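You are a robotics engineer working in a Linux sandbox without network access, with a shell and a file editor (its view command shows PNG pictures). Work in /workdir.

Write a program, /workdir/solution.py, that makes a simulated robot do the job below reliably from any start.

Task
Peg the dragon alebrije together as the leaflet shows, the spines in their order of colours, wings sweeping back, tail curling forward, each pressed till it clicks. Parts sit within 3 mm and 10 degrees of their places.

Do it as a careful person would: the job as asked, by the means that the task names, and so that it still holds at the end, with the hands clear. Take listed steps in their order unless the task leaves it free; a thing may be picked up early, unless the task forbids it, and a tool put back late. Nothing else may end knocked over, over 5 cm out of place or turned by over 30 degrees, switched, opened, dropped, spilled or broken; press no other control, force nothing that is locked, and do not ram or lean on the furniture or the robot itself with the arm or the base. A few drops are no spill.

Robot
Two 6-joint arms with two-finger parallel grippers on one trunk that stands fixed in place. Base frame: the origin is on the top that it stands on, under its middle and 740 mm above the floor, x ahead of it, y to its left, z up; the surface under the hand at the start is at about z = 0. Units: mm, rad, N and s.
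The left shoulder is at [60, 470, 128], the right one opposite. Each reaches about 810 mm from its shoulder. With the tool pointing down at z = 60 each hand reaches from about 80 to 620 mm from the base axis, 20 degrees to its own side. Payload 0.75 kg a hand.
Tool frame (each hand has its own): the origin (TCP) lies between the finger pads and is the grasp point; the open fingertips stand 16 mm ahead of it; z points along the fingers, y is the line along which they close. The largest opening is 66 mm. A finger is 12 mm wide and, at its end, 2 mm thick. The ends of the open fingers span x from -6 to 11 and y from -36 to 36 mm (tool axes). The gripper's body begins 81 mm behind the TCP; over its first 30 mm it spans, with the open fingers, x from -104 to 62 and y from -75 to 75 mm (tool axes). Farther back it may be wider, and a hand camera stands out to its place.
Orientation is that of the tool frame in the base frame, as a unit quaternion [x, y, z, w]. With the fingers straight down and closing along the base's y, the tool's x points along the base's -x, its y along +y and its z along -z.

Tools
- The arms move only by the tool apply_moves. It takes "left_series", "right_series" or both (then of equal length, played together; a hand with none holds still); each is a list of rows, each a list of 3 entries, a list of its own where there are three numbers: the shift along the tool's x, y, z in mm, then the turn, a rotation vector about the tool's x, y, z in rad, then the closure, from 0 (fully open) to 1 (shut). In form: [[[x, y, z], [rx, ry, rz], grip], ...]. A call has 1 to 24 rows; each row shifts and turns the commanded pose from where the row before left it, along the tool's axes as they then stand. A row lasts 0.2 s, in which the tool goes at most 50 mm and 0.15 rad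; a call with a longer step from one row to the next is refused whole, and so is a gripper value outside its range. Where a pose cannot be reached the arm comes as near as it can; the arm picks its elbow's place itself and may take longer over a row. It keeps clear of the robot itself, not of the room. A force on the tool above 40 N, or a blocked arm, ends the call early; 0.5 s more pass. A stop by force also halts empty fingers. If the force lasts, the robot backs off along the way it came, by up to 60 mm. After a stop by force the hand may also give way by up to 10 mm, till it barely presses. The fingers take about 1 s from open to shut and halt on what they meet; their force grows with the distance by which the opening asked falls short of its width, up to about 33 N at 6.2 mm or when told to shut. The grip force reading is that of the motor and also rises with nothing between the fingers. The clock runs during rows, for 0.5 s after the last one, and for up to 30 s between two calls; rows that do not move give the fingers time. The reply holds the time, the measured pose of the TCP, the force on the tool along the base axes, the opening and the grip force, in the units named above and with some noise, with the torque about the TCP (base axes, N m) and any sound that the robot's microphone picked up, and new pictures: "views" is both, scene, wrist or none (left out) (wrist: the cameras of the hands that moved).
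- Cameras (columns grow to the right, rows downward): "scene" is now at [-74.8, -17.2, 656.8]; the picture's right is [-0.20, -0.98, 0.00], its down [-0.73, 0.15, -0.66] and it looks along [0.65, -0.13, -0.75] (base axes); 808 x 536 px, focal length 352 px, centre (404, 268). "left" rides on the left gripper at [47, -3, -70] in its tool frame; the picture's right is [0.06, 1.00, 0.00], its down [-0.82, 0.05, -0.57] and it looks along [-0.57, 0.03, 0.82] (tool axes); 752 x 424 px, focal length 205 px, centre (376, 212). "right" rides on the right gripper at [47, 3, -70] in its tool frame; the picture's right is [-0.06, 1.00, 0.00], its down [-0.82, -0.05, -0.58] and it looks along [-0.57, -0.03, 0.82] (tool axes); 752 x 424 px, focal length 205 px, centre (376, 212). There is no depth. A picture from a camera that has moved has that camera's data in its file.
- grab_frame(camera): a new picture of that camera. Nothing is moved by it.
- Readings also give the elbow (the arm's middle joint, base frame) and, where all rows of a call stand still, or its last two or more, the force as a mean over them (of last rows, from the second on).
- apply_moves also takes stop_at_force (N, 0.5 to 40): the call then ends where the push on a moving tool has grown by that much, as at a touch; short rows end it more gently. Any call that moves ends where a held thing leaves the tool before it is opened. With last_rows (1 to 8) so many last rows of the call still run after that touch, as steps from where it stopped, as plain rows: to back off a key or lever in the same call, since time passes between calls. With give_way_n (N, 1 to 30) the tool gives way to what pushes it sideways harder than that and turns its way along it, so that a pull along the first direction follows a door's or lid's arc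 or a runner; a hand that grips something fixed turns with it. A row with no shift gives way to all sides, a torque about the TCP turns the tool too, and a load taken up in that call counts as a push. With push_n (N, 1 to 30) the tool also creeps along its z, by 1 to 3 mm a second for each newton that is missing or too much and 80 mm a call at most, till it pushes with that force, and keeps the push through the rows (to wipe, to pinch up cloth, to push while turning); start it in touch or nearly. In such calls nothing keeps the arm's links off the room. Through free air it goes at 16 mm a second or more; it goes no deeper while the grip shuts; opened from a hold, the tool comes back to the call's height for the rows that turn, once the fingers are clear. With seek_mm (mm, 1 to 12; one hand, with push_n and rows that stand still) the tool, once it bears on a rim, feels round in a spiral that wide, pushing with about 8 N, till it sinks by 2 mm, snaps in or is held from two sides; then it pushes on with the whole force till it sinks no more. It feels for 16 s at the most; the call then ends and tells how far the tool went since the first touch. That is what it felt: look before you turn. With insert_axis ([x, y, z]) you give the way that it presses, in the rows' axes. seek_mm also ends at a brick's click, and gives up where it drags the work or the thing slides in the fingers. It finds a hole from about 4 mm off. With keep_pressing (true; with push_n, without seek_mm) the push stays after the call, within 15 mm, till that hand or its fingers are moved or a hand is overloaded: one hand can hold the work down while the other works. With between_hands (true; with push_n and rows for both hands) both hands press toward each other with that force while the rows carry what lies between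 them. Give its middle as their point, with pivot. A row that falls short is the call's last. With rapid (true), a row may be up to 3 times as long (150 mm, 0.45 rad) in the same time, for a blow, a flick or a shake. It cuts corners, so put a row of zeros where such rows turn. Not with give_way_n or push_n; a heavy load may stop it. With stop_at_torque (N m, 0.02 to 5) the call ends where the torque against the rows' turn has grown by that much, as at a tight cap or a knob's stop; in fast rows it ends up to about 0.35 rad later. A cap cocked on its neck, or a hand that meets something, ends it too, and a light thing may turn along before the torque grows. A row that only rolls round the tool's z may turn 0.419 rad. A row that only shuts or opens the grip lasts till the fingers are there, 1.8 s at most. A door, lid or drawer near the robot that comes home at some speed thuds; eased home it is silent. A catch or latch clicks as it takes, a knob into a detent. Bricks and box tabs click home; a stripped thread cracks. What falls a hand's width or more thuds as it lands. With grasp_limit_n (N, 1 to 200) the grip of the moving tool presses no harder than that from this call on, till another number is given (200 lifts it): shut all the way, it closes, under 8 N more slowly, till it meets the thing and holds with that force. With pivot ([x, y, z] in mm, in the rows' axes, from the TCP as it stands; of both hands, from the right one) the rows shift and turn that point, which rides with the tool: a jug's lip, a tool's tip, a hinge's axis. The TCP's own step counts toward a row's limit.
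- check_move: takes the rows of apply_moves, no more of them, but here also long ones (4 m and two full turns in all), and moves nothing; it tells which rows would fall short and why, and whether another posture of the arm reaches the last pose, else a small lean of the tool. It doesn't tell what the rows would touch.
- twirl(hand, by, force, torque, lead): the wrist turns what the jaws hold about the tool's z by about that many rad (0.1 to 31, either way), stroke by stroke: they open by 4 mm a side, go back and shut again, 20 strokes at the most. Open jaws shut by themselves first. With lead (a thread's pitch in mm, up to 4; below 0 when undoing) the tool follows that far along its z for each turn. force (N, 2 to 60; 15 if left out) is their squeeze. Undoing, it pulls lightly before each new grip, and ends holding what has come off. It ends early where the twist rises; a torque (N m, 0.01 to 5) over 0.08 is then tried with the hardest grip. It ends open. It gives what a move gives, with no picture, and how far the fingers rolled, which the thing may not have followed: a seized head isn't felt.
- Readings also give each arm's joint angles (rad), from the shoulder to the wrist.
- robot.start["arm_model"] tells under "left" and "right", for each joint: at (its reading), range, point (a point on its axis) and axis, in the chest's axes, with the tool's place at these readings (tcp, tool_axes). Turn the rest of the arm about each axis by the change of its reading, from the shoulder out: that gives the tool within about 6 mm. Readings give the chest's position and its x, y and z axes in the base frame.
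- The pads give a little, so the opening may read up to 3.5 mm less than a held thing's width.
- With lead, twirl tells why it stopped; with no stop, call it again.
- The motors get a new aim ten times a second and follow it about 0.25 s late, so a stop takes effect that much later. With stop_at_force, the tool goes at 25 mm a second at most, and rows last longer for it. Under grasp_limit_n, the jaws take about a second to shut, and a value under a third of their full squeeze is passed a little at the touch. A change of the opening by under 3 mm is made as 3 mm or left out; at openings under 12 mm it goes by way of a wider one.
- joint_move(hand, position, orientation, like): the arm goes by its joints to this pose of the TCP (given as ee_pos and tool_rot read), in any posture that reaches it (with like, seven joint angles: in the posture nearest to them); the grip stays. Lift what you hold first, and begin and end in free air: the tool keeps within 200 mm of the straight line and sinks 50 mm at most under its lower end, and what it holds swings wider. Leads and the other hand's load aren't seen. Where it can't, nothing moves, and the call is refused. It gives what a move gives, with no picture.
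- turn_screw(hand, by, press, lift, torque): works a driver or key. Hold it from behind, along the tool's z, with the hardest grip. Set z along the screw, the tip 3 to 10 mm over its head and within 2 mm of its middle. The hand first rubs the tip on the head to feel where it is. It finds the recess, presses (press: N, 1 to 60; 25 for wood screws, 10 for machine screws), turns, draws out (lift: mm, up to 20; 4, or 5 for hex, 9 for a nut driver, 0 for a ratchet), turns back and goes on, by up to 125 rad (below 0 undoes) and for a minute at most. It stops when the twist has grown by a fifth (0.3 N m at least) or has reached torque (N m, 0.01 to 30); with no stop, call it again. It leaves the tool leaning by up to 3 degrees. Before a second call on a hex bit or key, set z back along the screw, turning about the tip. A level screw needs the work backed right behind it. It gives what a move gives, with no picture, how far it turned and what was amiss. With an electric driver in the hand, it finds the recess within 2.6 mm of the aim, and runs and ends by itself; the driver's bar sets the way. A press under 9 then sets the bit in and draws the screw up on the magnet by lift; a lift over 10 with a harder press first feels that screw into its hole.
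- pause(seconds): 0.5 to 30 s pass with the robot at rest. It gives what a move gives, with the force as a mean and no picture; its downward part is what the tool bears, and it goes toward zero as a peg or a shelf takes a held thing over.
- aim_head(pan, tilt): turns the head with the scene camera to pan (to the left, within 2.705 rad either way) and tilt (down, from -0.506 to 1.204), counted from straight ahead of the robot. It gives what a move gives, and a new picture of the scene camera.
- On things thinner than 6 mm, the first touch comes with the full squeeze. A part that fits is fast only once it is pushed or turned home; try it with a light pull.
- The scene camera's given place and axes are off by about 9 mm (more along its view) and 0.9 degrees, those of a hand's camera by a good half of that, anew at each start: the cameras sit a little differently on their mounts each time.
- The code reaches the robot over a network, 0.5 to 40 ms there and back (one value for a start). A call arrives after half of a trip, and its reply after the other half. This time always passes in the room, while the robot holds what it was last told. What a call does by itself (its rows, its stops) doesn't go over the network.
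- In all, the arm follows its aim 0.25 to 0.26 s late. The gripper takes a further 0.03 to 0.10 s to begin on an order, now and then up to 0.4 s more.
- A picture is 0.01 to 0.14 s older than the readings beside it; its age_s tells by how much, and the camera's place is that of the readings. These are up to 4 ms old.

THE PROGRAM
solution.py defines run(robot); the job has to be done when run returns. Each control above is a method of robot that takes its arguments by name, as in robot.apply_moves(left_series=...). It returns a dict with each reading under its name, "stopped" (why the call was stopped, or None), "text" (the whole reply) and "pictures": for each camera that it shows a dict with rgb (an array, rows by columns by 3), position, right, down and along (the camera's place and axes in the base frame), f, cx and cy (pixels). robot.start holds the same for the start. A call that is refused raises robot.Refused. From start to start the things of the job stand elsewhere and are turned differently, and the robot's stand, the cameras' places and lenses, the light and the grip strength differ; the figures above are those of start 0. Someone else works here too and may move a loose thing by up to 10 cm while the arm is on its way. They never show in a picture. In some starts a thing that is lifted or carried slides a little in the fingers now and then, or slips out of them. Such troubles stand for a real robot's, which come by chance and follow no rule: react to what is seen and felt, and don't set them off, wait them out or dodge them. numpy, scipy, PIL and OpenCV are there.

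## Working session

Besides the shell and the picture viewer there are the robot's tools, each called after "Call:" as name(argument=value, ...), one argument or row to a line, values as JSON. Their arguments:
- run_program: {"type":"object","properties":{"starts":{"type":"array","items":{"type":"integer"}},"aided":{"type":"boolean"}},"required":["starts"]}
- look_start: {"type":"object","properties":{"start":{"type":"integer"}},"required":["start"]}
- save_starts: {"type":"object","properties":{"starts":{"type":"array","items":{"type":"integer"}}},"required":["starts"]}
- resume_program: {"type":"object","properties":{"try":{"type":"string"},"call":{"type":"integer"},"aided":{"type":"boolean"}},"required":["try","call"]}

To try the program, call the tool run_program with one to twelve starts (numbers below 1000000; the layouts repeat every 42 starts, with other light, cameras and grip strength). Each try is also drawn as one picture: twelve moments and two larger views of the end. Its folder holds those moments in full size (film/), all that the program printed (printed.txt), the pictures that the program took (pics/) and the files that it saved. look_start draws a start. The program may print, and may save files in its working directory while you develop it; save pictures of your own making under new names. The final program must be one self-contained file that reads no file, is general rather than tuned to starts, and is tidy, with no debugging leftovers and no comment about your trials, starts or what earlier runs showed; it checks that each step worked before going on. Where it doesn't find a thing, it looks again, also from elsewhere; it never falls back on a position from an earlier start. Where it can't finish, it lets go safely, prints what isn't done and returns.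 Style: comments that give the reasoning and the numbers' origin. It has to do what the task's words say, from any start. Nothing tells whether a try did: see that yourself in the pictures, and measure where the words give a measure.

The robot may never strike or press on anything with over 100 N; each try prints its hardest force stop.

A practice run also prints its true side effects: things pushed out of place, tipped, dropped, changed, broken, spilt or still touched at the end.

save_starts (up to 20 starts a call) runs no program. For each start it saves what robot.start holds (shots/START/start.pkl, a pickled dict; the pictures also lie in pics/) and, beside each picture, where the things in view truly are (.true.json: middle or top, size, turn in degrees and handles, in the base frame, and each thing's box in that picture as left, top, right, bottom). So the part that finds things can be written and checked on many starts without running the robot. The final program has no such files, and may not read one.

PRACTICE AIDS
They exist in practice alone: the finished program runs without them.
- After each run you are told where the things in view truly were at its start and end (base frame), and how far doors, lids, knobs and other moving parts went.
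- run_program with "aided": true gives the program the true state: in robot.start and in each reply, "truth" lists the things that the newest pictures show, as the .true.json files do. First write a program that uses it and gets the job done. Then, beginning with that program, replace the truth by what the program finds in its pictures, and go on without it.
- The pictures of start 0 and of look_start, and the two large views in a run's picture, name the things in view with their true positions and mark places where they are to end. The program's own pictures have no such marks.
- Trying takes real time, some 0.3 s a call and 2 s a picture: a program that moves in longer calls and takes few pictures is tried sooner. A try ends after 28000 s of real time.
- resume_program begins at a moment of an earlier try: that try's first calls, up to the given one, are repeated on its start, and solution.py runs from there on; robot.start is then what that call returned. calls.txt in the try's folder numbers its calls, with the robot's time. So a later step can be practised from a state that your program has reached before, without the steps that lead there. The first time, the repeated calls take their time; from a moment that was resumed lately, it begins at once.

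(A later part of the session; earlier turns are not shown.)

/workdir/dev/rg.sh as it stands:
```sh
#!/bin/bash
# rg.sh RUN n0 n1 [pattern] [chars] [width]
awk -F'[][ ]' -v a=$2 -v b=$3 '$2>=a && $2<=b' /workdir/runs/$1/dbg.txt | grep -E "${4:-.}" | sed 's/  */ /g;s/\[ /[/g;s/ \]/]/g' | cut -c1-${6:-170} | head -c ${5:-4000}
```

```bash
cd /workdir && ls && wc -l src/*
```

```text
__pycache__
dev
pics
runs
shots
solution.py
src
start0
tmp
    71 src/a_geom.py
    98 src/b2_survey.py
   391 src/b_vision.py
   313 src/c_rig.py
   421 src/d_room.py
   952 src/e_job.py
  2246 total
```

```bash
cd /workdir && bash dev/rg.sh 090_start1047 725 850 'held|PECK|press|fallen|hull|TROUBLE' 9000 200
```

```text
[729 1054] held 0.65 [0. 0.] [0. -0. 0.] 5.9
[729 1054] TROUBLE the wing has shifted in the fingers
[733 1066] held 0.54 [13.5 10.89] [-6.89 -12.98 10.89] 5.9
[735 1069] held 0.53 [13.5 10.89] [-6.89 -12.98 10.89] 5.9
[743 1076] PECK wing (0, 0) 3 [-4.48 3.31 2.4 3.7 3.9 5.48 3.7 8.2 4.]
[744 1078] press 8 5.6 [2.24 2.47 9.32] 5.9
[745 1080] press 13 6.5 [1.93 2.37 14.92] 5.9
[746 1081] press 18 13.9 [-0.16 2.21 15.81] 5.9
[747 1083] press 24 15.1 [-0.35 1.25 25.57] 6.2
[759 1102] press 8 20.6 [7.09 14.18 3.22] 0.0
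[763 1106] TROUBLE the wing has not clicked
[773 1124] press 8 20.6 [6.81 13.47 3.29] 0.0
[777 1127] TROUBLE the wing has not clicked
[779 1132] fallen None 0.0 [20 -760 10]
[780 1134] fallen right board 0.0 [20 -760 10]
[781 1137] fallen dragon 0.0 [20 -760 10]
[787 1148] press 8 20.1 [7.14 14.13 3.44] 0.0
[791 1151] TROUBLE the wing has not clicked
[803 1171] press 8 20.4 [6.38 12.96 3.7] 0.0
[807 1174] TROUBLE the wing has not clicked
[809 1179] fallen None 0.01 [336 -236 10]
[810 1182] fallen right board 0.0 [20 -760 10]
[811 1185] fallen dragon 0.0 [20 -760 10]
[819 1197] press 8 20.3 [7.06 14.1 3.53] 0.0
[823 1200] TROUBLE the wing has not clicked
[831 1217] press 8 20.1 [7. 14.28 3.3] 0.0
[835 1220] TROUBLE the wing has not clicked
[837 1225] fallen None 0.01 [332 -236 10]
[838 1228] fallen right board 0.0 [20 -760 10]
[839 1231] fallen dragon 0.0 [20 -760 10]
[845 1242] press 8 19.4 [6.92 14.19 3.36] 0.0
[849 1245] TROUBLE the wing has not clicked
```

```bash
cd /workdir && cat src/e_job.py | sed -n 1,480p
```

```text
# ---------------------------------------------------------------------------
# The job
# ---------------------------------------------------------------------------

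CRUISE = 255.0  # at this height of the TCP, a carried peg passes 20 mm over the finished dragon
# A slot takes a tip from 1.3 mm off. Along the pads (x), where the part can slide, the search goes wider,
# and first toward the head, since a top-heavy part slips toward the tail.
FEELING = ((0, 0), (0, 0), (-2, 0), (2, 0), (-4, 0), (0, 1.6), (0, -1.6), (4, 0),
           (2, 1.6), (-2, -1.6), (2, -1.6), (-2, 1.6), (-6, 0), (6, 0))
FORCES = 8, 13, 18, 24, 30  # N. Pegs differ in what they take; 30 is the most that the robot pushes with
FETCHING = 26  # the opening for a part that has slipped: 7 mm or more to spare on each side
GAZE = 0.31  # rad from the fingers' line to the free part of the hand's picture


def aim(point, yaw, pitch, distance):
    """Tool pose that shows a point in the free part of the hand's picture, above the fingers."""
    T = turn(z=yaw) @ DOWN @ turn(y=pitch)
    return shift(*(point - carry(T, np.array([47, 0, -70]) + distance * np.array([-np.sin(GAZE), 0, np.cos(GAZE)])))) @ T


def gripped(T, grasp, tool):
    """Pose in the tool frame of a part at T on which the fingers have shut, near the meant grasp.

    The pads centre the part and lay it flat; along them it stays as it was.
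    """
    return inv(grasp @ from6(to6(inv(T @ grasp) @ tool) * [1, 0, 1, 0, 1, 0]))


class Job:
    def __init__(self, robot):
        self.rig, self.parts = Rig(robot), leaflet_steps()
        self.left, self.right = self.rig.arms
        self.paint = self.leaflet = self.overview = None
        self.bias = np.zeros(2)  # how far the head camera misplaces things
        self.holder = None  # the arm that holds the rump down

    # ----- where things are -----

    def other(self, arm):
        return self.right if arm is self.left else self.left

    def arm_for(self, part):
        return getattr(self, part.hand)

    def on_board(self, board):
        return [p for p in self.parts if p.board == board and p.state == "board"]

    def empty_sockets(self, board):
        return [p.socket for p in self.parts if p.board == board and p.state != "board"]

    def dragon_balls(self, D, parts=None):
        parts = [p for p in self.parts if p.state in ("slot", "home")] if parts is None else parts
        return np.concatenate([placed(D, DRAGON)] + [placed(p.seated(D), p.balls) for p in parts])

    def board_balls(self, board):
        B = self.rig.place(board)
        return np.concatenate([placed(B, BOARD_BALLS)] + [placed(p.standing(B), p.balls) for p in self.on_board(board)])

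    def tall_balls(self):
        return POLE if self.leaflet is None else np.r_[POLE, placed(self.leaflet, LEAFLET)]

    def all_balls(self, arm):
        """All that is in an arm's way; with None, all but the arms."""
        return np.concatenate([self.tall_balls(), self.dragon_balls(self.rig.place("dragon"))]
                              + [self.board_balls(board) for board in ("left board", "right board")]
                              + [arm_balls(other, other.tool()) for other in self.rig.arms if arm not in (None, other)])

    def rough_place(self, view, cues, thing, around, within, swing):
        if thing == "dragon":
            rating, T = search(view, dragon_template(cues), around, within, swing)
        else:
            spots = [(*p.socket, 36) for p in self.on_board(thing)]
            spots += [(p.socket[0] + 30, p.socket[1], 80) for p in self.on_board(thing) if p.top[1] > 80]
            rating, T = search(view, board_template(cues, np.array(spots).reshape(-1, 3)), around, within, swing)
        dbg('rough', thing, round(rating, 2), T[:2, 3], np.degrees(yaw_of(T)))
        return T if rating > 0.45 else None

    def survey(self):
        """Find everything with the head camera, the arms out of its way."""
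        missing, found = {"dragon": 0, "left board": 340, "right board": -340}, {}
        for pan, tilt in ((0, 1.0), (0.5, 0.85), (-0.5, 0.85)):
            picture = self.rig.call("aim_head", pan=pan, tilt=tilt)["pictures"]["scene"]
            view = View(picture, shift(*-self.bias) @ camera_pose(picture))
            cues = Cues(view)
            if pan == 0:
                self.overview = view
                rating, T = search(view, leaflet_template(cues), on_table(450, 0, -np.pi / 2), 280, 1.0)
                self.leaflet = T if rating > 0.25 else self.leaflet
            for thing, y in list(missing.items()):
                # At first a thing may be turned any way; later it has at most been pushed aside.
                around, within, swing = ((on_table(300, y, 0), 300, np.pi) if self.paint is None
                                         else (self.rig.place(thing), 200, 1.2))
                T = self.rough_place(view, cues, thing, around, within, swing)
                if T is not None:
                    found[thing] = T
                    del missing[thing]
            if not missing:
                return found
        if self.paint is None:
            raise Trouble("not found: " + ", ".join(missing))
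        return found

    def observe(self, arm, thing, picture=None):
        """Measure a thing's place in a hand picture. Returns its pose as seen, or None."""
        picture = arm.look() if picture is None else picture
        view, T, spread = arm.view(picture), self.rig.place(thing), self.rig.spread(arm, thing)
        unsure = np.hypot(*spread[:2]) > 25
        if thing != "dragon":
            found = fit_board(view, T, spread, 34 if unsure else 14, self.empty_sockets(thing))
        elif self.paint is not None:
            found = self.paint.fit(view, T, spread, 50 if unsure else 12)
        else:
            found = fit_slots(view, T, spread)
            if found is None and unsure:  # from afar, head and rump look much alike
                found = fit_slots(view, T @ turn(z=np.pi), spread)
                if found is not None:
                    self.rig.forget(thing, T @ turn(z=np.pi))
        if found is None:
            dbg('NOT SEEN', thing)
            return None
        seen = inv(view.pose) @ found[0]
        flat = self.rig.update(arm, thing, seen, found[1])
        dbg(arm.name, thing, 'innov', d6(inv(T) @ found[0]), flat, '->', self.rig.state[self.rig.THINGS[thing]] * [1, 1, 57.3])
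        return arm.camera() @ seen if flat else None

    # ----- getting about -----

    def travel(self, arm, goal, look=False):
        """Up, across and down to a pose, round the leaflet, the pole and the other arm."""
        def raised(T):
            top = arm.towards(T, CRUISE - T[2, 3])
            inward = np.r_[arm.shoulder[:2] - T[:2, 3], 0] / np.linalg.norm(arm.shoulder[:2] - T[:2, 3])
            high = [shift(*(d * inward + [0, 0, max(CRUISE - T[2, 3], 0)])) @ T for d in range(0, 100, 5)]
            return [top, next((T for T in high if arm.slack(T) > 0), top)]

        if np.linalg.norm(to6(inv(arm.tool()) @ goal) * [1, 1, 0, 100, 100, 100]) < 25:
            return arm.move(goal, look=look).get("pictures", {}).get(arm.name)
        balls, goal = self.all_balls(arm), arm.reading_for(goal)
        up, down = raised(arm.command), raised(goal)[::-1]
        a, b = arm.joints(up[1]), arm.joints(down[0])
        best = -np.inf, None
        # Ways by one or two corners, each drawn in toward the shoulder.
        for corners in [()] + [((share, radius),) for radius in (400, 330, 260) for share in (0.5, 0.8, 0.2)] + [
                ((0, radius), (1, radius)) for radius in (400, 330, 260)]:
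            via = []
            for share, radius in corners:
                q = a + share * (b - a)
                via.append(frame(arm.forward(q)[:3, :3], [*(arm.shoulder[:2] + radius * np.array([np.cos(q[0]), np.sin(q[0])])), CRUISE]))
            poses = arm.path(up[1], via + down[:1], 40, 0.25) + down[:1]
            room = min(min(clearance(arm, T, balls, arm.opening), 400 * (arm.slack(T) + 0.1)) for T in poses)
            if room > best[0] + 3:
                best = room, via
            if room > 30:
                break
        dbg('  travel', arm.name, goal[:3, 3], 'room', round(best[0]), len(best[1]))
        reply = arm.play(arm.rows(up + best[1] + down + [goal]) + arm.still(1), look=look)
        return reply["pictures"][arm.name] if look else None

    def park(self, arm):
        goal = shift(290, arm.shoulder[1], 300) @ DOWN
        if np.linalg.norm(arm.read[:3, 3] - goal[:3, 3]) > 40:
            self.travel(arm, goal)

    def look_at(self, arm, point, yaw, pitch, distance):
        """A picture of a point from the free pose that comes nearest to the one asked for."""
        balls = self.all_balls(arm)
        changes = [(0.26 * i, 0.15 * j, 30 * k) for i in range(-11, 13) for j in range(-6, 3) for k in range(3)]
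        for turned, tilted, farther in sorted(changes, key=lambda c: 0.4 * abs(c[0]) + abs(c[1]) + c[2] / 150):
            T = aim(point, yaw + turned, pitch + tilted, distance + farther)
            if arm.slack(T) > 0.08 and np.hypot(*(T[:2, 3] - arm.shoulder[:2])) > 150 and clearance(arm, T, balls, 66) > 30:
                return self.travel(arm, T, look=True)
        raise Trouble(f"the {arm.name} hand has no place to look from")

    def across(self, arm, T):
        """The hand's yaw that lays a thing's length across the picture, with the camera on the near side."""
        out = np.arctan2(*(T[:2, 3] - arm.shoulder[:2])[::-1])
        return min((yaw_of(T) + side * np.pi / 2 for side in (-1, 1)), key=lambda yaw: abs(wrap(yaw - out)))

    # ----- getting to know the robot and the things -----

    def calibrate(self, rough, aside):
        """Look at the dragon and its own board with each hand, and learn the arms' errors from that."""
        self.rig.reset()
        for thing, T in rough.items():
            self.rig.forget(thing, T)
        paint, sightings, spines = Paint(), 0, []
        for arm in sorted(self.rig.arms, key=lambda arm: np.linalg.norm(arm.shoulder - rough["dragon"][:3, 3])):
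            board, shots, boards = arm.name + " board", [], []
            # Views from differing sides and slants tell the joints' offsets from the camera's.
            for x, turned, pitch in ((-40, 0, 0.15), (30, 0, 0.15), (-10, -0.5 * arm.side, -0.35)):
                D = self.rig.place("dragon")
                picture = self.look_at(arm, carry(D, [x, 0, 100]), self.across(arm, D) + turned + aside, pitch, 175)
                shots.append((picture, arm.opening))
                seen = self.observe(arm, "dragon", picture)
                if seen is not None:
                    paint.learn(arm.view(picture), seen)
                    sightings += 1
            for turned, pitch, opening in ((0, 0, 66), (np.pi / 2, 0, 40), (0, -0.4, 66)):
                B = self.rig.place(board)
                arm.open_to(opening)
                picture = self.look_at(arm, carry(B, [0, 0, 18]), yaw_of(B) + turned + aside, pitch, 210)
                shots.append((picture, arm.opening))
                seen = self.observe(arm, board, picture)
                if seen is not None:
                    boards.append((arm.view(picture), seen))
            self.park(arm)
            fingers = find_fingers([(View(picture, arm.mount, arm.zoom), opening) for picture, opening in shots])
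            if fingers is None or len(boards) < 2 or sightings < 2:
                raise Trouble(f"the {arm.name} camera did not make out its fingers, its board and the dragon")
            arm.fingers = inv(arm.mount) @ fingers
            dbg('fingers', d6(fingers), 'cal', np.degrees(self.rig.state[arm.errors][:6]))
            if arm is self.left:
                self.sort_spines(boards)
        return paint

    def sort_spines(self, boards):
        """Give each colour the socket in which it stands."""
        shown = np.zeros((7, 7))
        for view, B in boards:
            cues = Cues(view)
            uv = view.project([np.c_[lattice(x + np.arange(-5, 6), y + np.arange(-2, 3)), np.full(55, 40)]
                               for x, y in SPINE_SOCKETS], B)
            shown += [view.sample(uv, np.float32(cues.paint * np.exp(-(cues.hue_off(hue) / 16) ** 2))).mean(1)
                      for hue in HUES.values()]
        colours, sockets = linear_sum_assignment(shown, maximize=True)
        dbg('colours', sockets, shown[colours, sockets])
        for part, socket in zip(self.parts, sockets):
            part.socket = SPINE_SOCKETS[socket]

    def has_moved(self, thing, before):
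        """Whether a thing looks different in two head pictures taken alike."""
        balls = self.dragon_balls(self.rig.place(thing)) if thing == "dragon" else self.board_balls(thing)
        uv = before.project(balls[::3, None, :3] + np.pad(lattice(range(-12, 13, 3), range(-12, 13, 3)), ((0, 0), (0, 1))))
        old, new = (view.sample(uv[before.holds(uv)]) for view in (before, self.overview))
        share = np.mean(np.abs(old - new * old.mean(0) / new.mean(0)).max(1) > 40)
        dbg('changed', thing, round(share, 3))
        return share > 0.05

    def prepare(self):
        """A thing that is moved during the calibration would spoil it, so it is then done again."""
        for arm in self.rig.arms:
            arm.move(shift(290, arm.shoulder[1], 300) @ DOWN)
        rough = self.survey()
        for aside in (0, 0.3, -0.3, 0.6, -0.6):
            before = self.overview
            try:
                paint = self.calibrate(rough, aside)
            except Trouble as trouble:
                print(trouble)
                dbg('TROUBLE', trouble)
                paint = None
                self.get_clear()
            again = self.survey()
            if paint is not None and not any([self.has_moved(thing, before) for thing in rough]):
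                break
            rough = again
        if paint is None:
            raise Trouble("the cameras could not be calibrated")
        self.paint = paint
        self.bias = np.median([T[:2, 3] - self.rig.place(thing)[:2, 3] for thing, T in rough.items()], axis=0)
        if self.leaflet is not None:
            self.leaflet = shift(*-self.bias) @ self.leaflet

    # ----- the dragon's place -----

    def needs_hold(self, part):
        """The head overhangs the front legs: a push of 10 N there tips the dragon."""
        return bool(SLOTS[part.slot, 0] < -60)

    def grasps(self, part):
        return part.grasps if part.hold is None else [inv(part.hold.pose)]

    def best_grasp(self, part, D, arm=None):
        """The most room (mm) that a grasp has at the board and at the dragon, and that grasp."""
        arm, tall = arm or self.arm_for(part), self.tall_balls()
        helper = self.other(arm)
        if self.needs_hold(part):
            tall = np.r_[tall, arm_balls(helper, D @ BACK)]
        earlier = self.dragon_balls(D, self.parts[:self.parts.index(part)])
        options = []
        for grasp in self.grasps(part):
            put = part.seated(D) @ grasp
            room = min(clearance(arm, put, tall), 150 * arm.slack(shift(z=65) @ put), 200 * (3.02 - abs(arm.joints(put)[5] - self.rig.state[arm.errors][5])))
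            if self.needs_hold(part):
                room = min(room, 150 * helper.slack(shift(z=60) @ D @ BACK), clearance(helper, D @ BACK, self.tall_balls()))
            if part.state == "board":
                take = part.standing(self.rig.place(part.board)) @ grasp
                fixed = room_at(arm, take, self.tall_balls())
                room = min(room, clearance(arm, take, np.r_[earlier, tall[len(self.tall_balls()):]]), np.inf if fixed > 0 else fixed)
                options.append((min(room, fixed, 25) - 1e-3 * len(options), room, grasp))
            else:
                options.append((room, room, grasp))
        return max(options, key=lambda option: option[0])[1:]

    def plan_room(self, part, margin, squeeze=0):
        """A slide to a place that suits this part and the others of its stage, if possible the next stage too."""
        stages = [[p for p in self.parts[k:m] if p.state in ("board", "hand")] for k, m in ((0, 7), (7, 11), (11, 14))]
        now = next(k for k, stage in enumerate(stages) if part in stage)
        stages = [[p for p in stages[now] if p.hand == part.hand]] + [stage for stage in stages[now + 1:] if stage]

        def reach(stage, D):
            """Least slack of the arms' joints over the ends of a stage."""
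            slacks = [np.max([self.arm_for(p).slack(p.seated(D) @ shift(z=65) @ grasp) for grasp in self.grasps(p)], axis=0)
                      for p in (stage[0], stage[-1])]
            helper = self.other(self.arm_for(stage[0]))
            return np.min(slacks + [helper.slack(D @ shift(z=60) @ BACK)] * self.needs_hold(stage[0]), axis=0)

        def beyond(D):
            return len(stages) > 1 and reach(stages[1], D) < 0.8 * margin / 150

        def wanted(D):
            own = reach(stages[0], D)
            return np.where(own > margin / 150, 600 * np.maximum(0.4 - own, 0), np.inf) + 500 * beyond(D)  # a bent arm is stiffer

        def fault(D):
            if any(self.best_grasp(p, D)[0] < margin for p in stages[0][::-1]):
                return np.inf
            if len(stages) == 1 or beyond(D):
                return 0
            return 500 * any(self.best_grasp(p, D)[0] < 0.8 * margin for p in stages[1][::-1])

        free = [arm for arm in self.rig.arms if not any(p.state == "hand" and self.arm_for(p) is arm for p in self.parts)]
        taken = {p.name for p in self.parts if p.state in ("slot", "home")}
        grasps = [RUMP] * ("tail" not in taken) + [SNOUT_LEANING if "horn" in taken else SNOUT]
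        plates = np.array([[*arm.shoulder[:2], 0, 125] for arm in self.rig.arms])
        tall = self.tall_balls()
        low = np.r_[tall[tall[:, 2] < 190], plates, self.board_balls("left board"), self.board_balls("right board")]
        holds = [(arm, grasp) for arm in free for grasp in grasps]
        low, tall = (balls - [0, 0, 0, squeeze] for balls in (low, tall[tall[:, 2] > 125]))
        return holds and plan_slide(self.rig.place("dragon"), low, tall, holds, wanted, fault)

    def slide(self, arm, grasp, poses):
        planned = self.rig.place("dragon")
        self.park(self.other(arm))
        arm.open_to(66)
        self.approach(arm, "dragon", lambda: arm.towards(self.rig.place("dragon") @ grasp, 85))
        if np.linalg.norm(to6(inv(planned) @ self.rig.place("dragon")) * [1, 1, 0, 0, 0, 150]) > 25:
            raise Trouble("the dragon is not where the slide was planned from")
        target = self.rig.place("dragon") @ grasp
        arm.move(arm.towards(target, 60), shift(z=20) @ target, stride=20)
        arm.hover(target, np.zeros(3), 2.5)
        arm.open_to(fork(grasp))
        dbg('dragon grip', arm.opening, arm.force)
        start, lag = arm.tool(), inv(arm.read) @ arm.command
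        goals = [D @ inv(planned) @ start for D in poses]
        try:
            commands = [arm.reading_for(T) @ lag for T in goals]
            arm.shove(commands)
            # The load leaves the hand up to 15 mm behind: make that up, then take the strain off the arm.
            behind = np.clip(goals[-1][:2, 3] - arm.tool()[:2, 3], -15, 15)
            dbg('slid', behind, d6(inv(goals[-1]) @ arm.tool()), arm.force, arm.opening)
            arm.shove([shift(*share * behind) @ commands[-1] for share in (1, 1, 0.2)])
        finally:
            self.rig.forget("dragon", arm.tool() @ inv(start) @ self.rig.place("dragon"))
            arm.open_to(66)
            picture = arm.rise(100, look=True)["pictures"][arm.name]
        if self.observe(arm, "dragon", picture) is None:
            self.locate(arm, "dragon")
        dbg('slid off by', d6(inv(poses[-1]) @ self.rig.place("dragon")))

    def make_room(self, part):
        """Slide the dragon until the hands reach this part's slot and those of its stage."""
        unfinished = False
        for _ in range(12):
            stage = [p for p in self.parts if p.state in ("board", "hand") and self.arm_for(p) is self.arm_for(part)
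                     and self.needs_hold(p) == self.needs_hold(part)]
            room = min(self.best_grasp(p, self.rig.place("dragon"))[0] for p in stage)
            dbg('room', part.name, round(room))
            if room > 8 and not unfinished:
                return
            self.hold_down(None)
            # The balls are drawn generously: where there is no way between them, they are made smaller.
            legs = self.plan_room(part, 22) or room <= 8 and (self.plan_room(part, 16, 7) or self.plan_room(part, 11, 14))
            if not legs:
                break
            # The dragon strays a little from the plan, so it is looked at again after each stretch.
            (arm, grasp), poses = legs[0]
            count = len(poses) if len(poses) < 13 else 9
            unfinished = len(legs) > 1 or count < len(poses)
            dbg('SLIDE', arm.name, grasp[0, 3], [len(leg[1]) for leg in legs], poses[count - 1][:2, 3], np.degrees(yaw_of(poses[count - 1])))
            self.slide(arm, grasp, poses[:count])
        if self.best_grasp(part, self.rig.place("dragon"))[0] < 0:
            raise Trouble(f"there is no room to work on the {part.name}")

    def locate(self, arm, thing, *guesses):
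        """Look for a thing from well above, and from other sides if need be: at the guessed places, then at its own."""
        places = [*guesses, self.rig.place(thing)]
        point = carry(places[0], [0, 0, 100 if thing == "dragon" else 18])
        for turned in (0, 0.8, -0.8):
            picture = self.look_at(arm, point, self.across(arm, places[0]) + turned, 0, 220)
            for T in places:
                self.rig.forget(thing, T)
                if self.observe(arm, thing, picture) is not None:
                    return
        raise Trouble(f"the {thing} is not where it was")

    def approach(self, arm, thing, goal):
        """Go to a pose over a thing, goal(), and see that the thing is still there."""
        located = False
        for _ in range(3):
            picture = self.travel(arm, goal(), look=True)
            self.check_hold(arm, picture)
            if self.observe(arm, thing, picture) is None and not located:
                self.locate(arm, thing)  # if it does not show from the work pose, this look has to do
                located = True
            elif np.linalg.norm((goal() - arm.tool())[:2, 3]) < 25:
                return
        raise Trouble(f"the {arm.name} hand does not get over the {thing}")

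    # ----- one part -----

    def check_grip(self, part):
        """Fingers that have shut on nothing have lost their part."""
        if part.held and self.arm_for(part).opening < 2.5:
            part.state, part.hold = "lost", None

    def check_hold(self, arm, picture):
        """See how the part in this hand, if any, lies there now."""
        for part in self.parts:
            if part.state == "hand" and self.arm_for(part) is arm:
                self.check_grip(part)
                if part.state == "lost":
                    raise Trouble(f"the {part.name} has slipped out")
                recognised = part.hold.follow(arm.own_view(picture))
                dbg('  held', round(part.hold.quality, 2), part.hold.slide * [1, 57.3], d6(inv(part.hold.first) @ part.hold.pose @ shift(z=-PEG))[[0, 2, 4]] + [0, PEG, 0], arm.opening)
                if not recognised:
                    raise Trouble(f"the {part.name} has shifted in the fingers")

    def grip(self, part, grasp):
        """Shut the fingers on a part that stands on its board. Returns how it then lies between them."""
        arm = self.arm_for(part)

        def target(height):
            return shift(z=height) @ part.standing(self.rig.place(part.board)) @ grasp

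        arm.open_to(part.opening)
        clear = max(p.top[1] for p in self.on_board(part.board)) + 45 - grasp[2, 3]
        self.approach(arm, part.board, lambda: target(max(clear, 85)))
        arm.move(target(clear), target(40), stride=20)
        before = target(0)
        self.observe(arm, part.board)
        if np.linalg.norm(to6(inv(before) @ target(0)) * [1, 1, 0, 0, 0, 100]) > 4:  # a twisted peg would jam
            raise Trouble(f"two looks at the {part.board} do not agree")
        arm.hover(target(0), np.zeros(3), 0.9)
        try:
            picture = arm.open_to(0, look=True)["pictures"][arm.name]
            dbg('closed', arm.opening, arm.force, d6(inv(target(0)) @ arm.tool()))
            part.misses = (part.misses + 1) * (arm.opening < 2.5)
            if abs(arm.opening - part.thickness + 1) > 3:
                raise Trouble(f"the {part.name} is not between the fingers")
        except Trouble:
            arm.open_to(part.opening)
            raise
        return Hold(part, gripped(part.standing(self.rig.place(part.board)), grasp, arm.tool()), arm.own_view(picture))

    def draw_out(self, arm):
        """A hand cannot work right beside its arm's foot. Where a part stands there, draw its board outward by another."""
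        board = arm.name + " board"
        for _ in range(2):
            B, parts = self.rig.place(board), self.on_board(board)
            room = {p: foot_clearance(arm, p.standing(B) @ p.grasps[0], p.opening) for p in parts}
            handles = [p for p in parts if room[p] > 12]
            if not handles or min(room.values()) > 4:
                return
            way = min(parts, key=room.get).standing(B)[:2, 3] - arm.shoulder[:2]
            way *= min(15 - min(room.values()), 22) / np.linalg.norm(way)  # twice that is still under 5 cm
            # A pull in line with the board's middle turns it least.
            part = min(handles, key=lambda p: abs(np.linalg.det([(p.standing(B) - B)[:2, 3], way])))
            others = np.r_[self.tall_balls(), self.dragon_balls(self.rig.place("dragon"))]
            self.hold_down(None)
            self.park(self.other(arm))
            self.grip(part, max(part.grasps, key=lambda grasp: min(room_at(arm, part.standing(B) @ grasp, others), 25)))
            start = arm.tool()
            try:
                for _ in range(2):  # the second time makes up what friction has kept back
                    arm.shove([shift(*np.r_[way, 0] + (start - arm.tool())[:3, 3]) @ arm.command])
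                    dbg('DRAWN', part.name, way, (arm.tool() - start)[:3, 3], arm.force, arm.opening)
            finally:
                self.rig.forget(board, shift(*(arm.tool() - start)[:2, 3]) @ self.rig.place(board))
                arm.open_to(part.opening)
```

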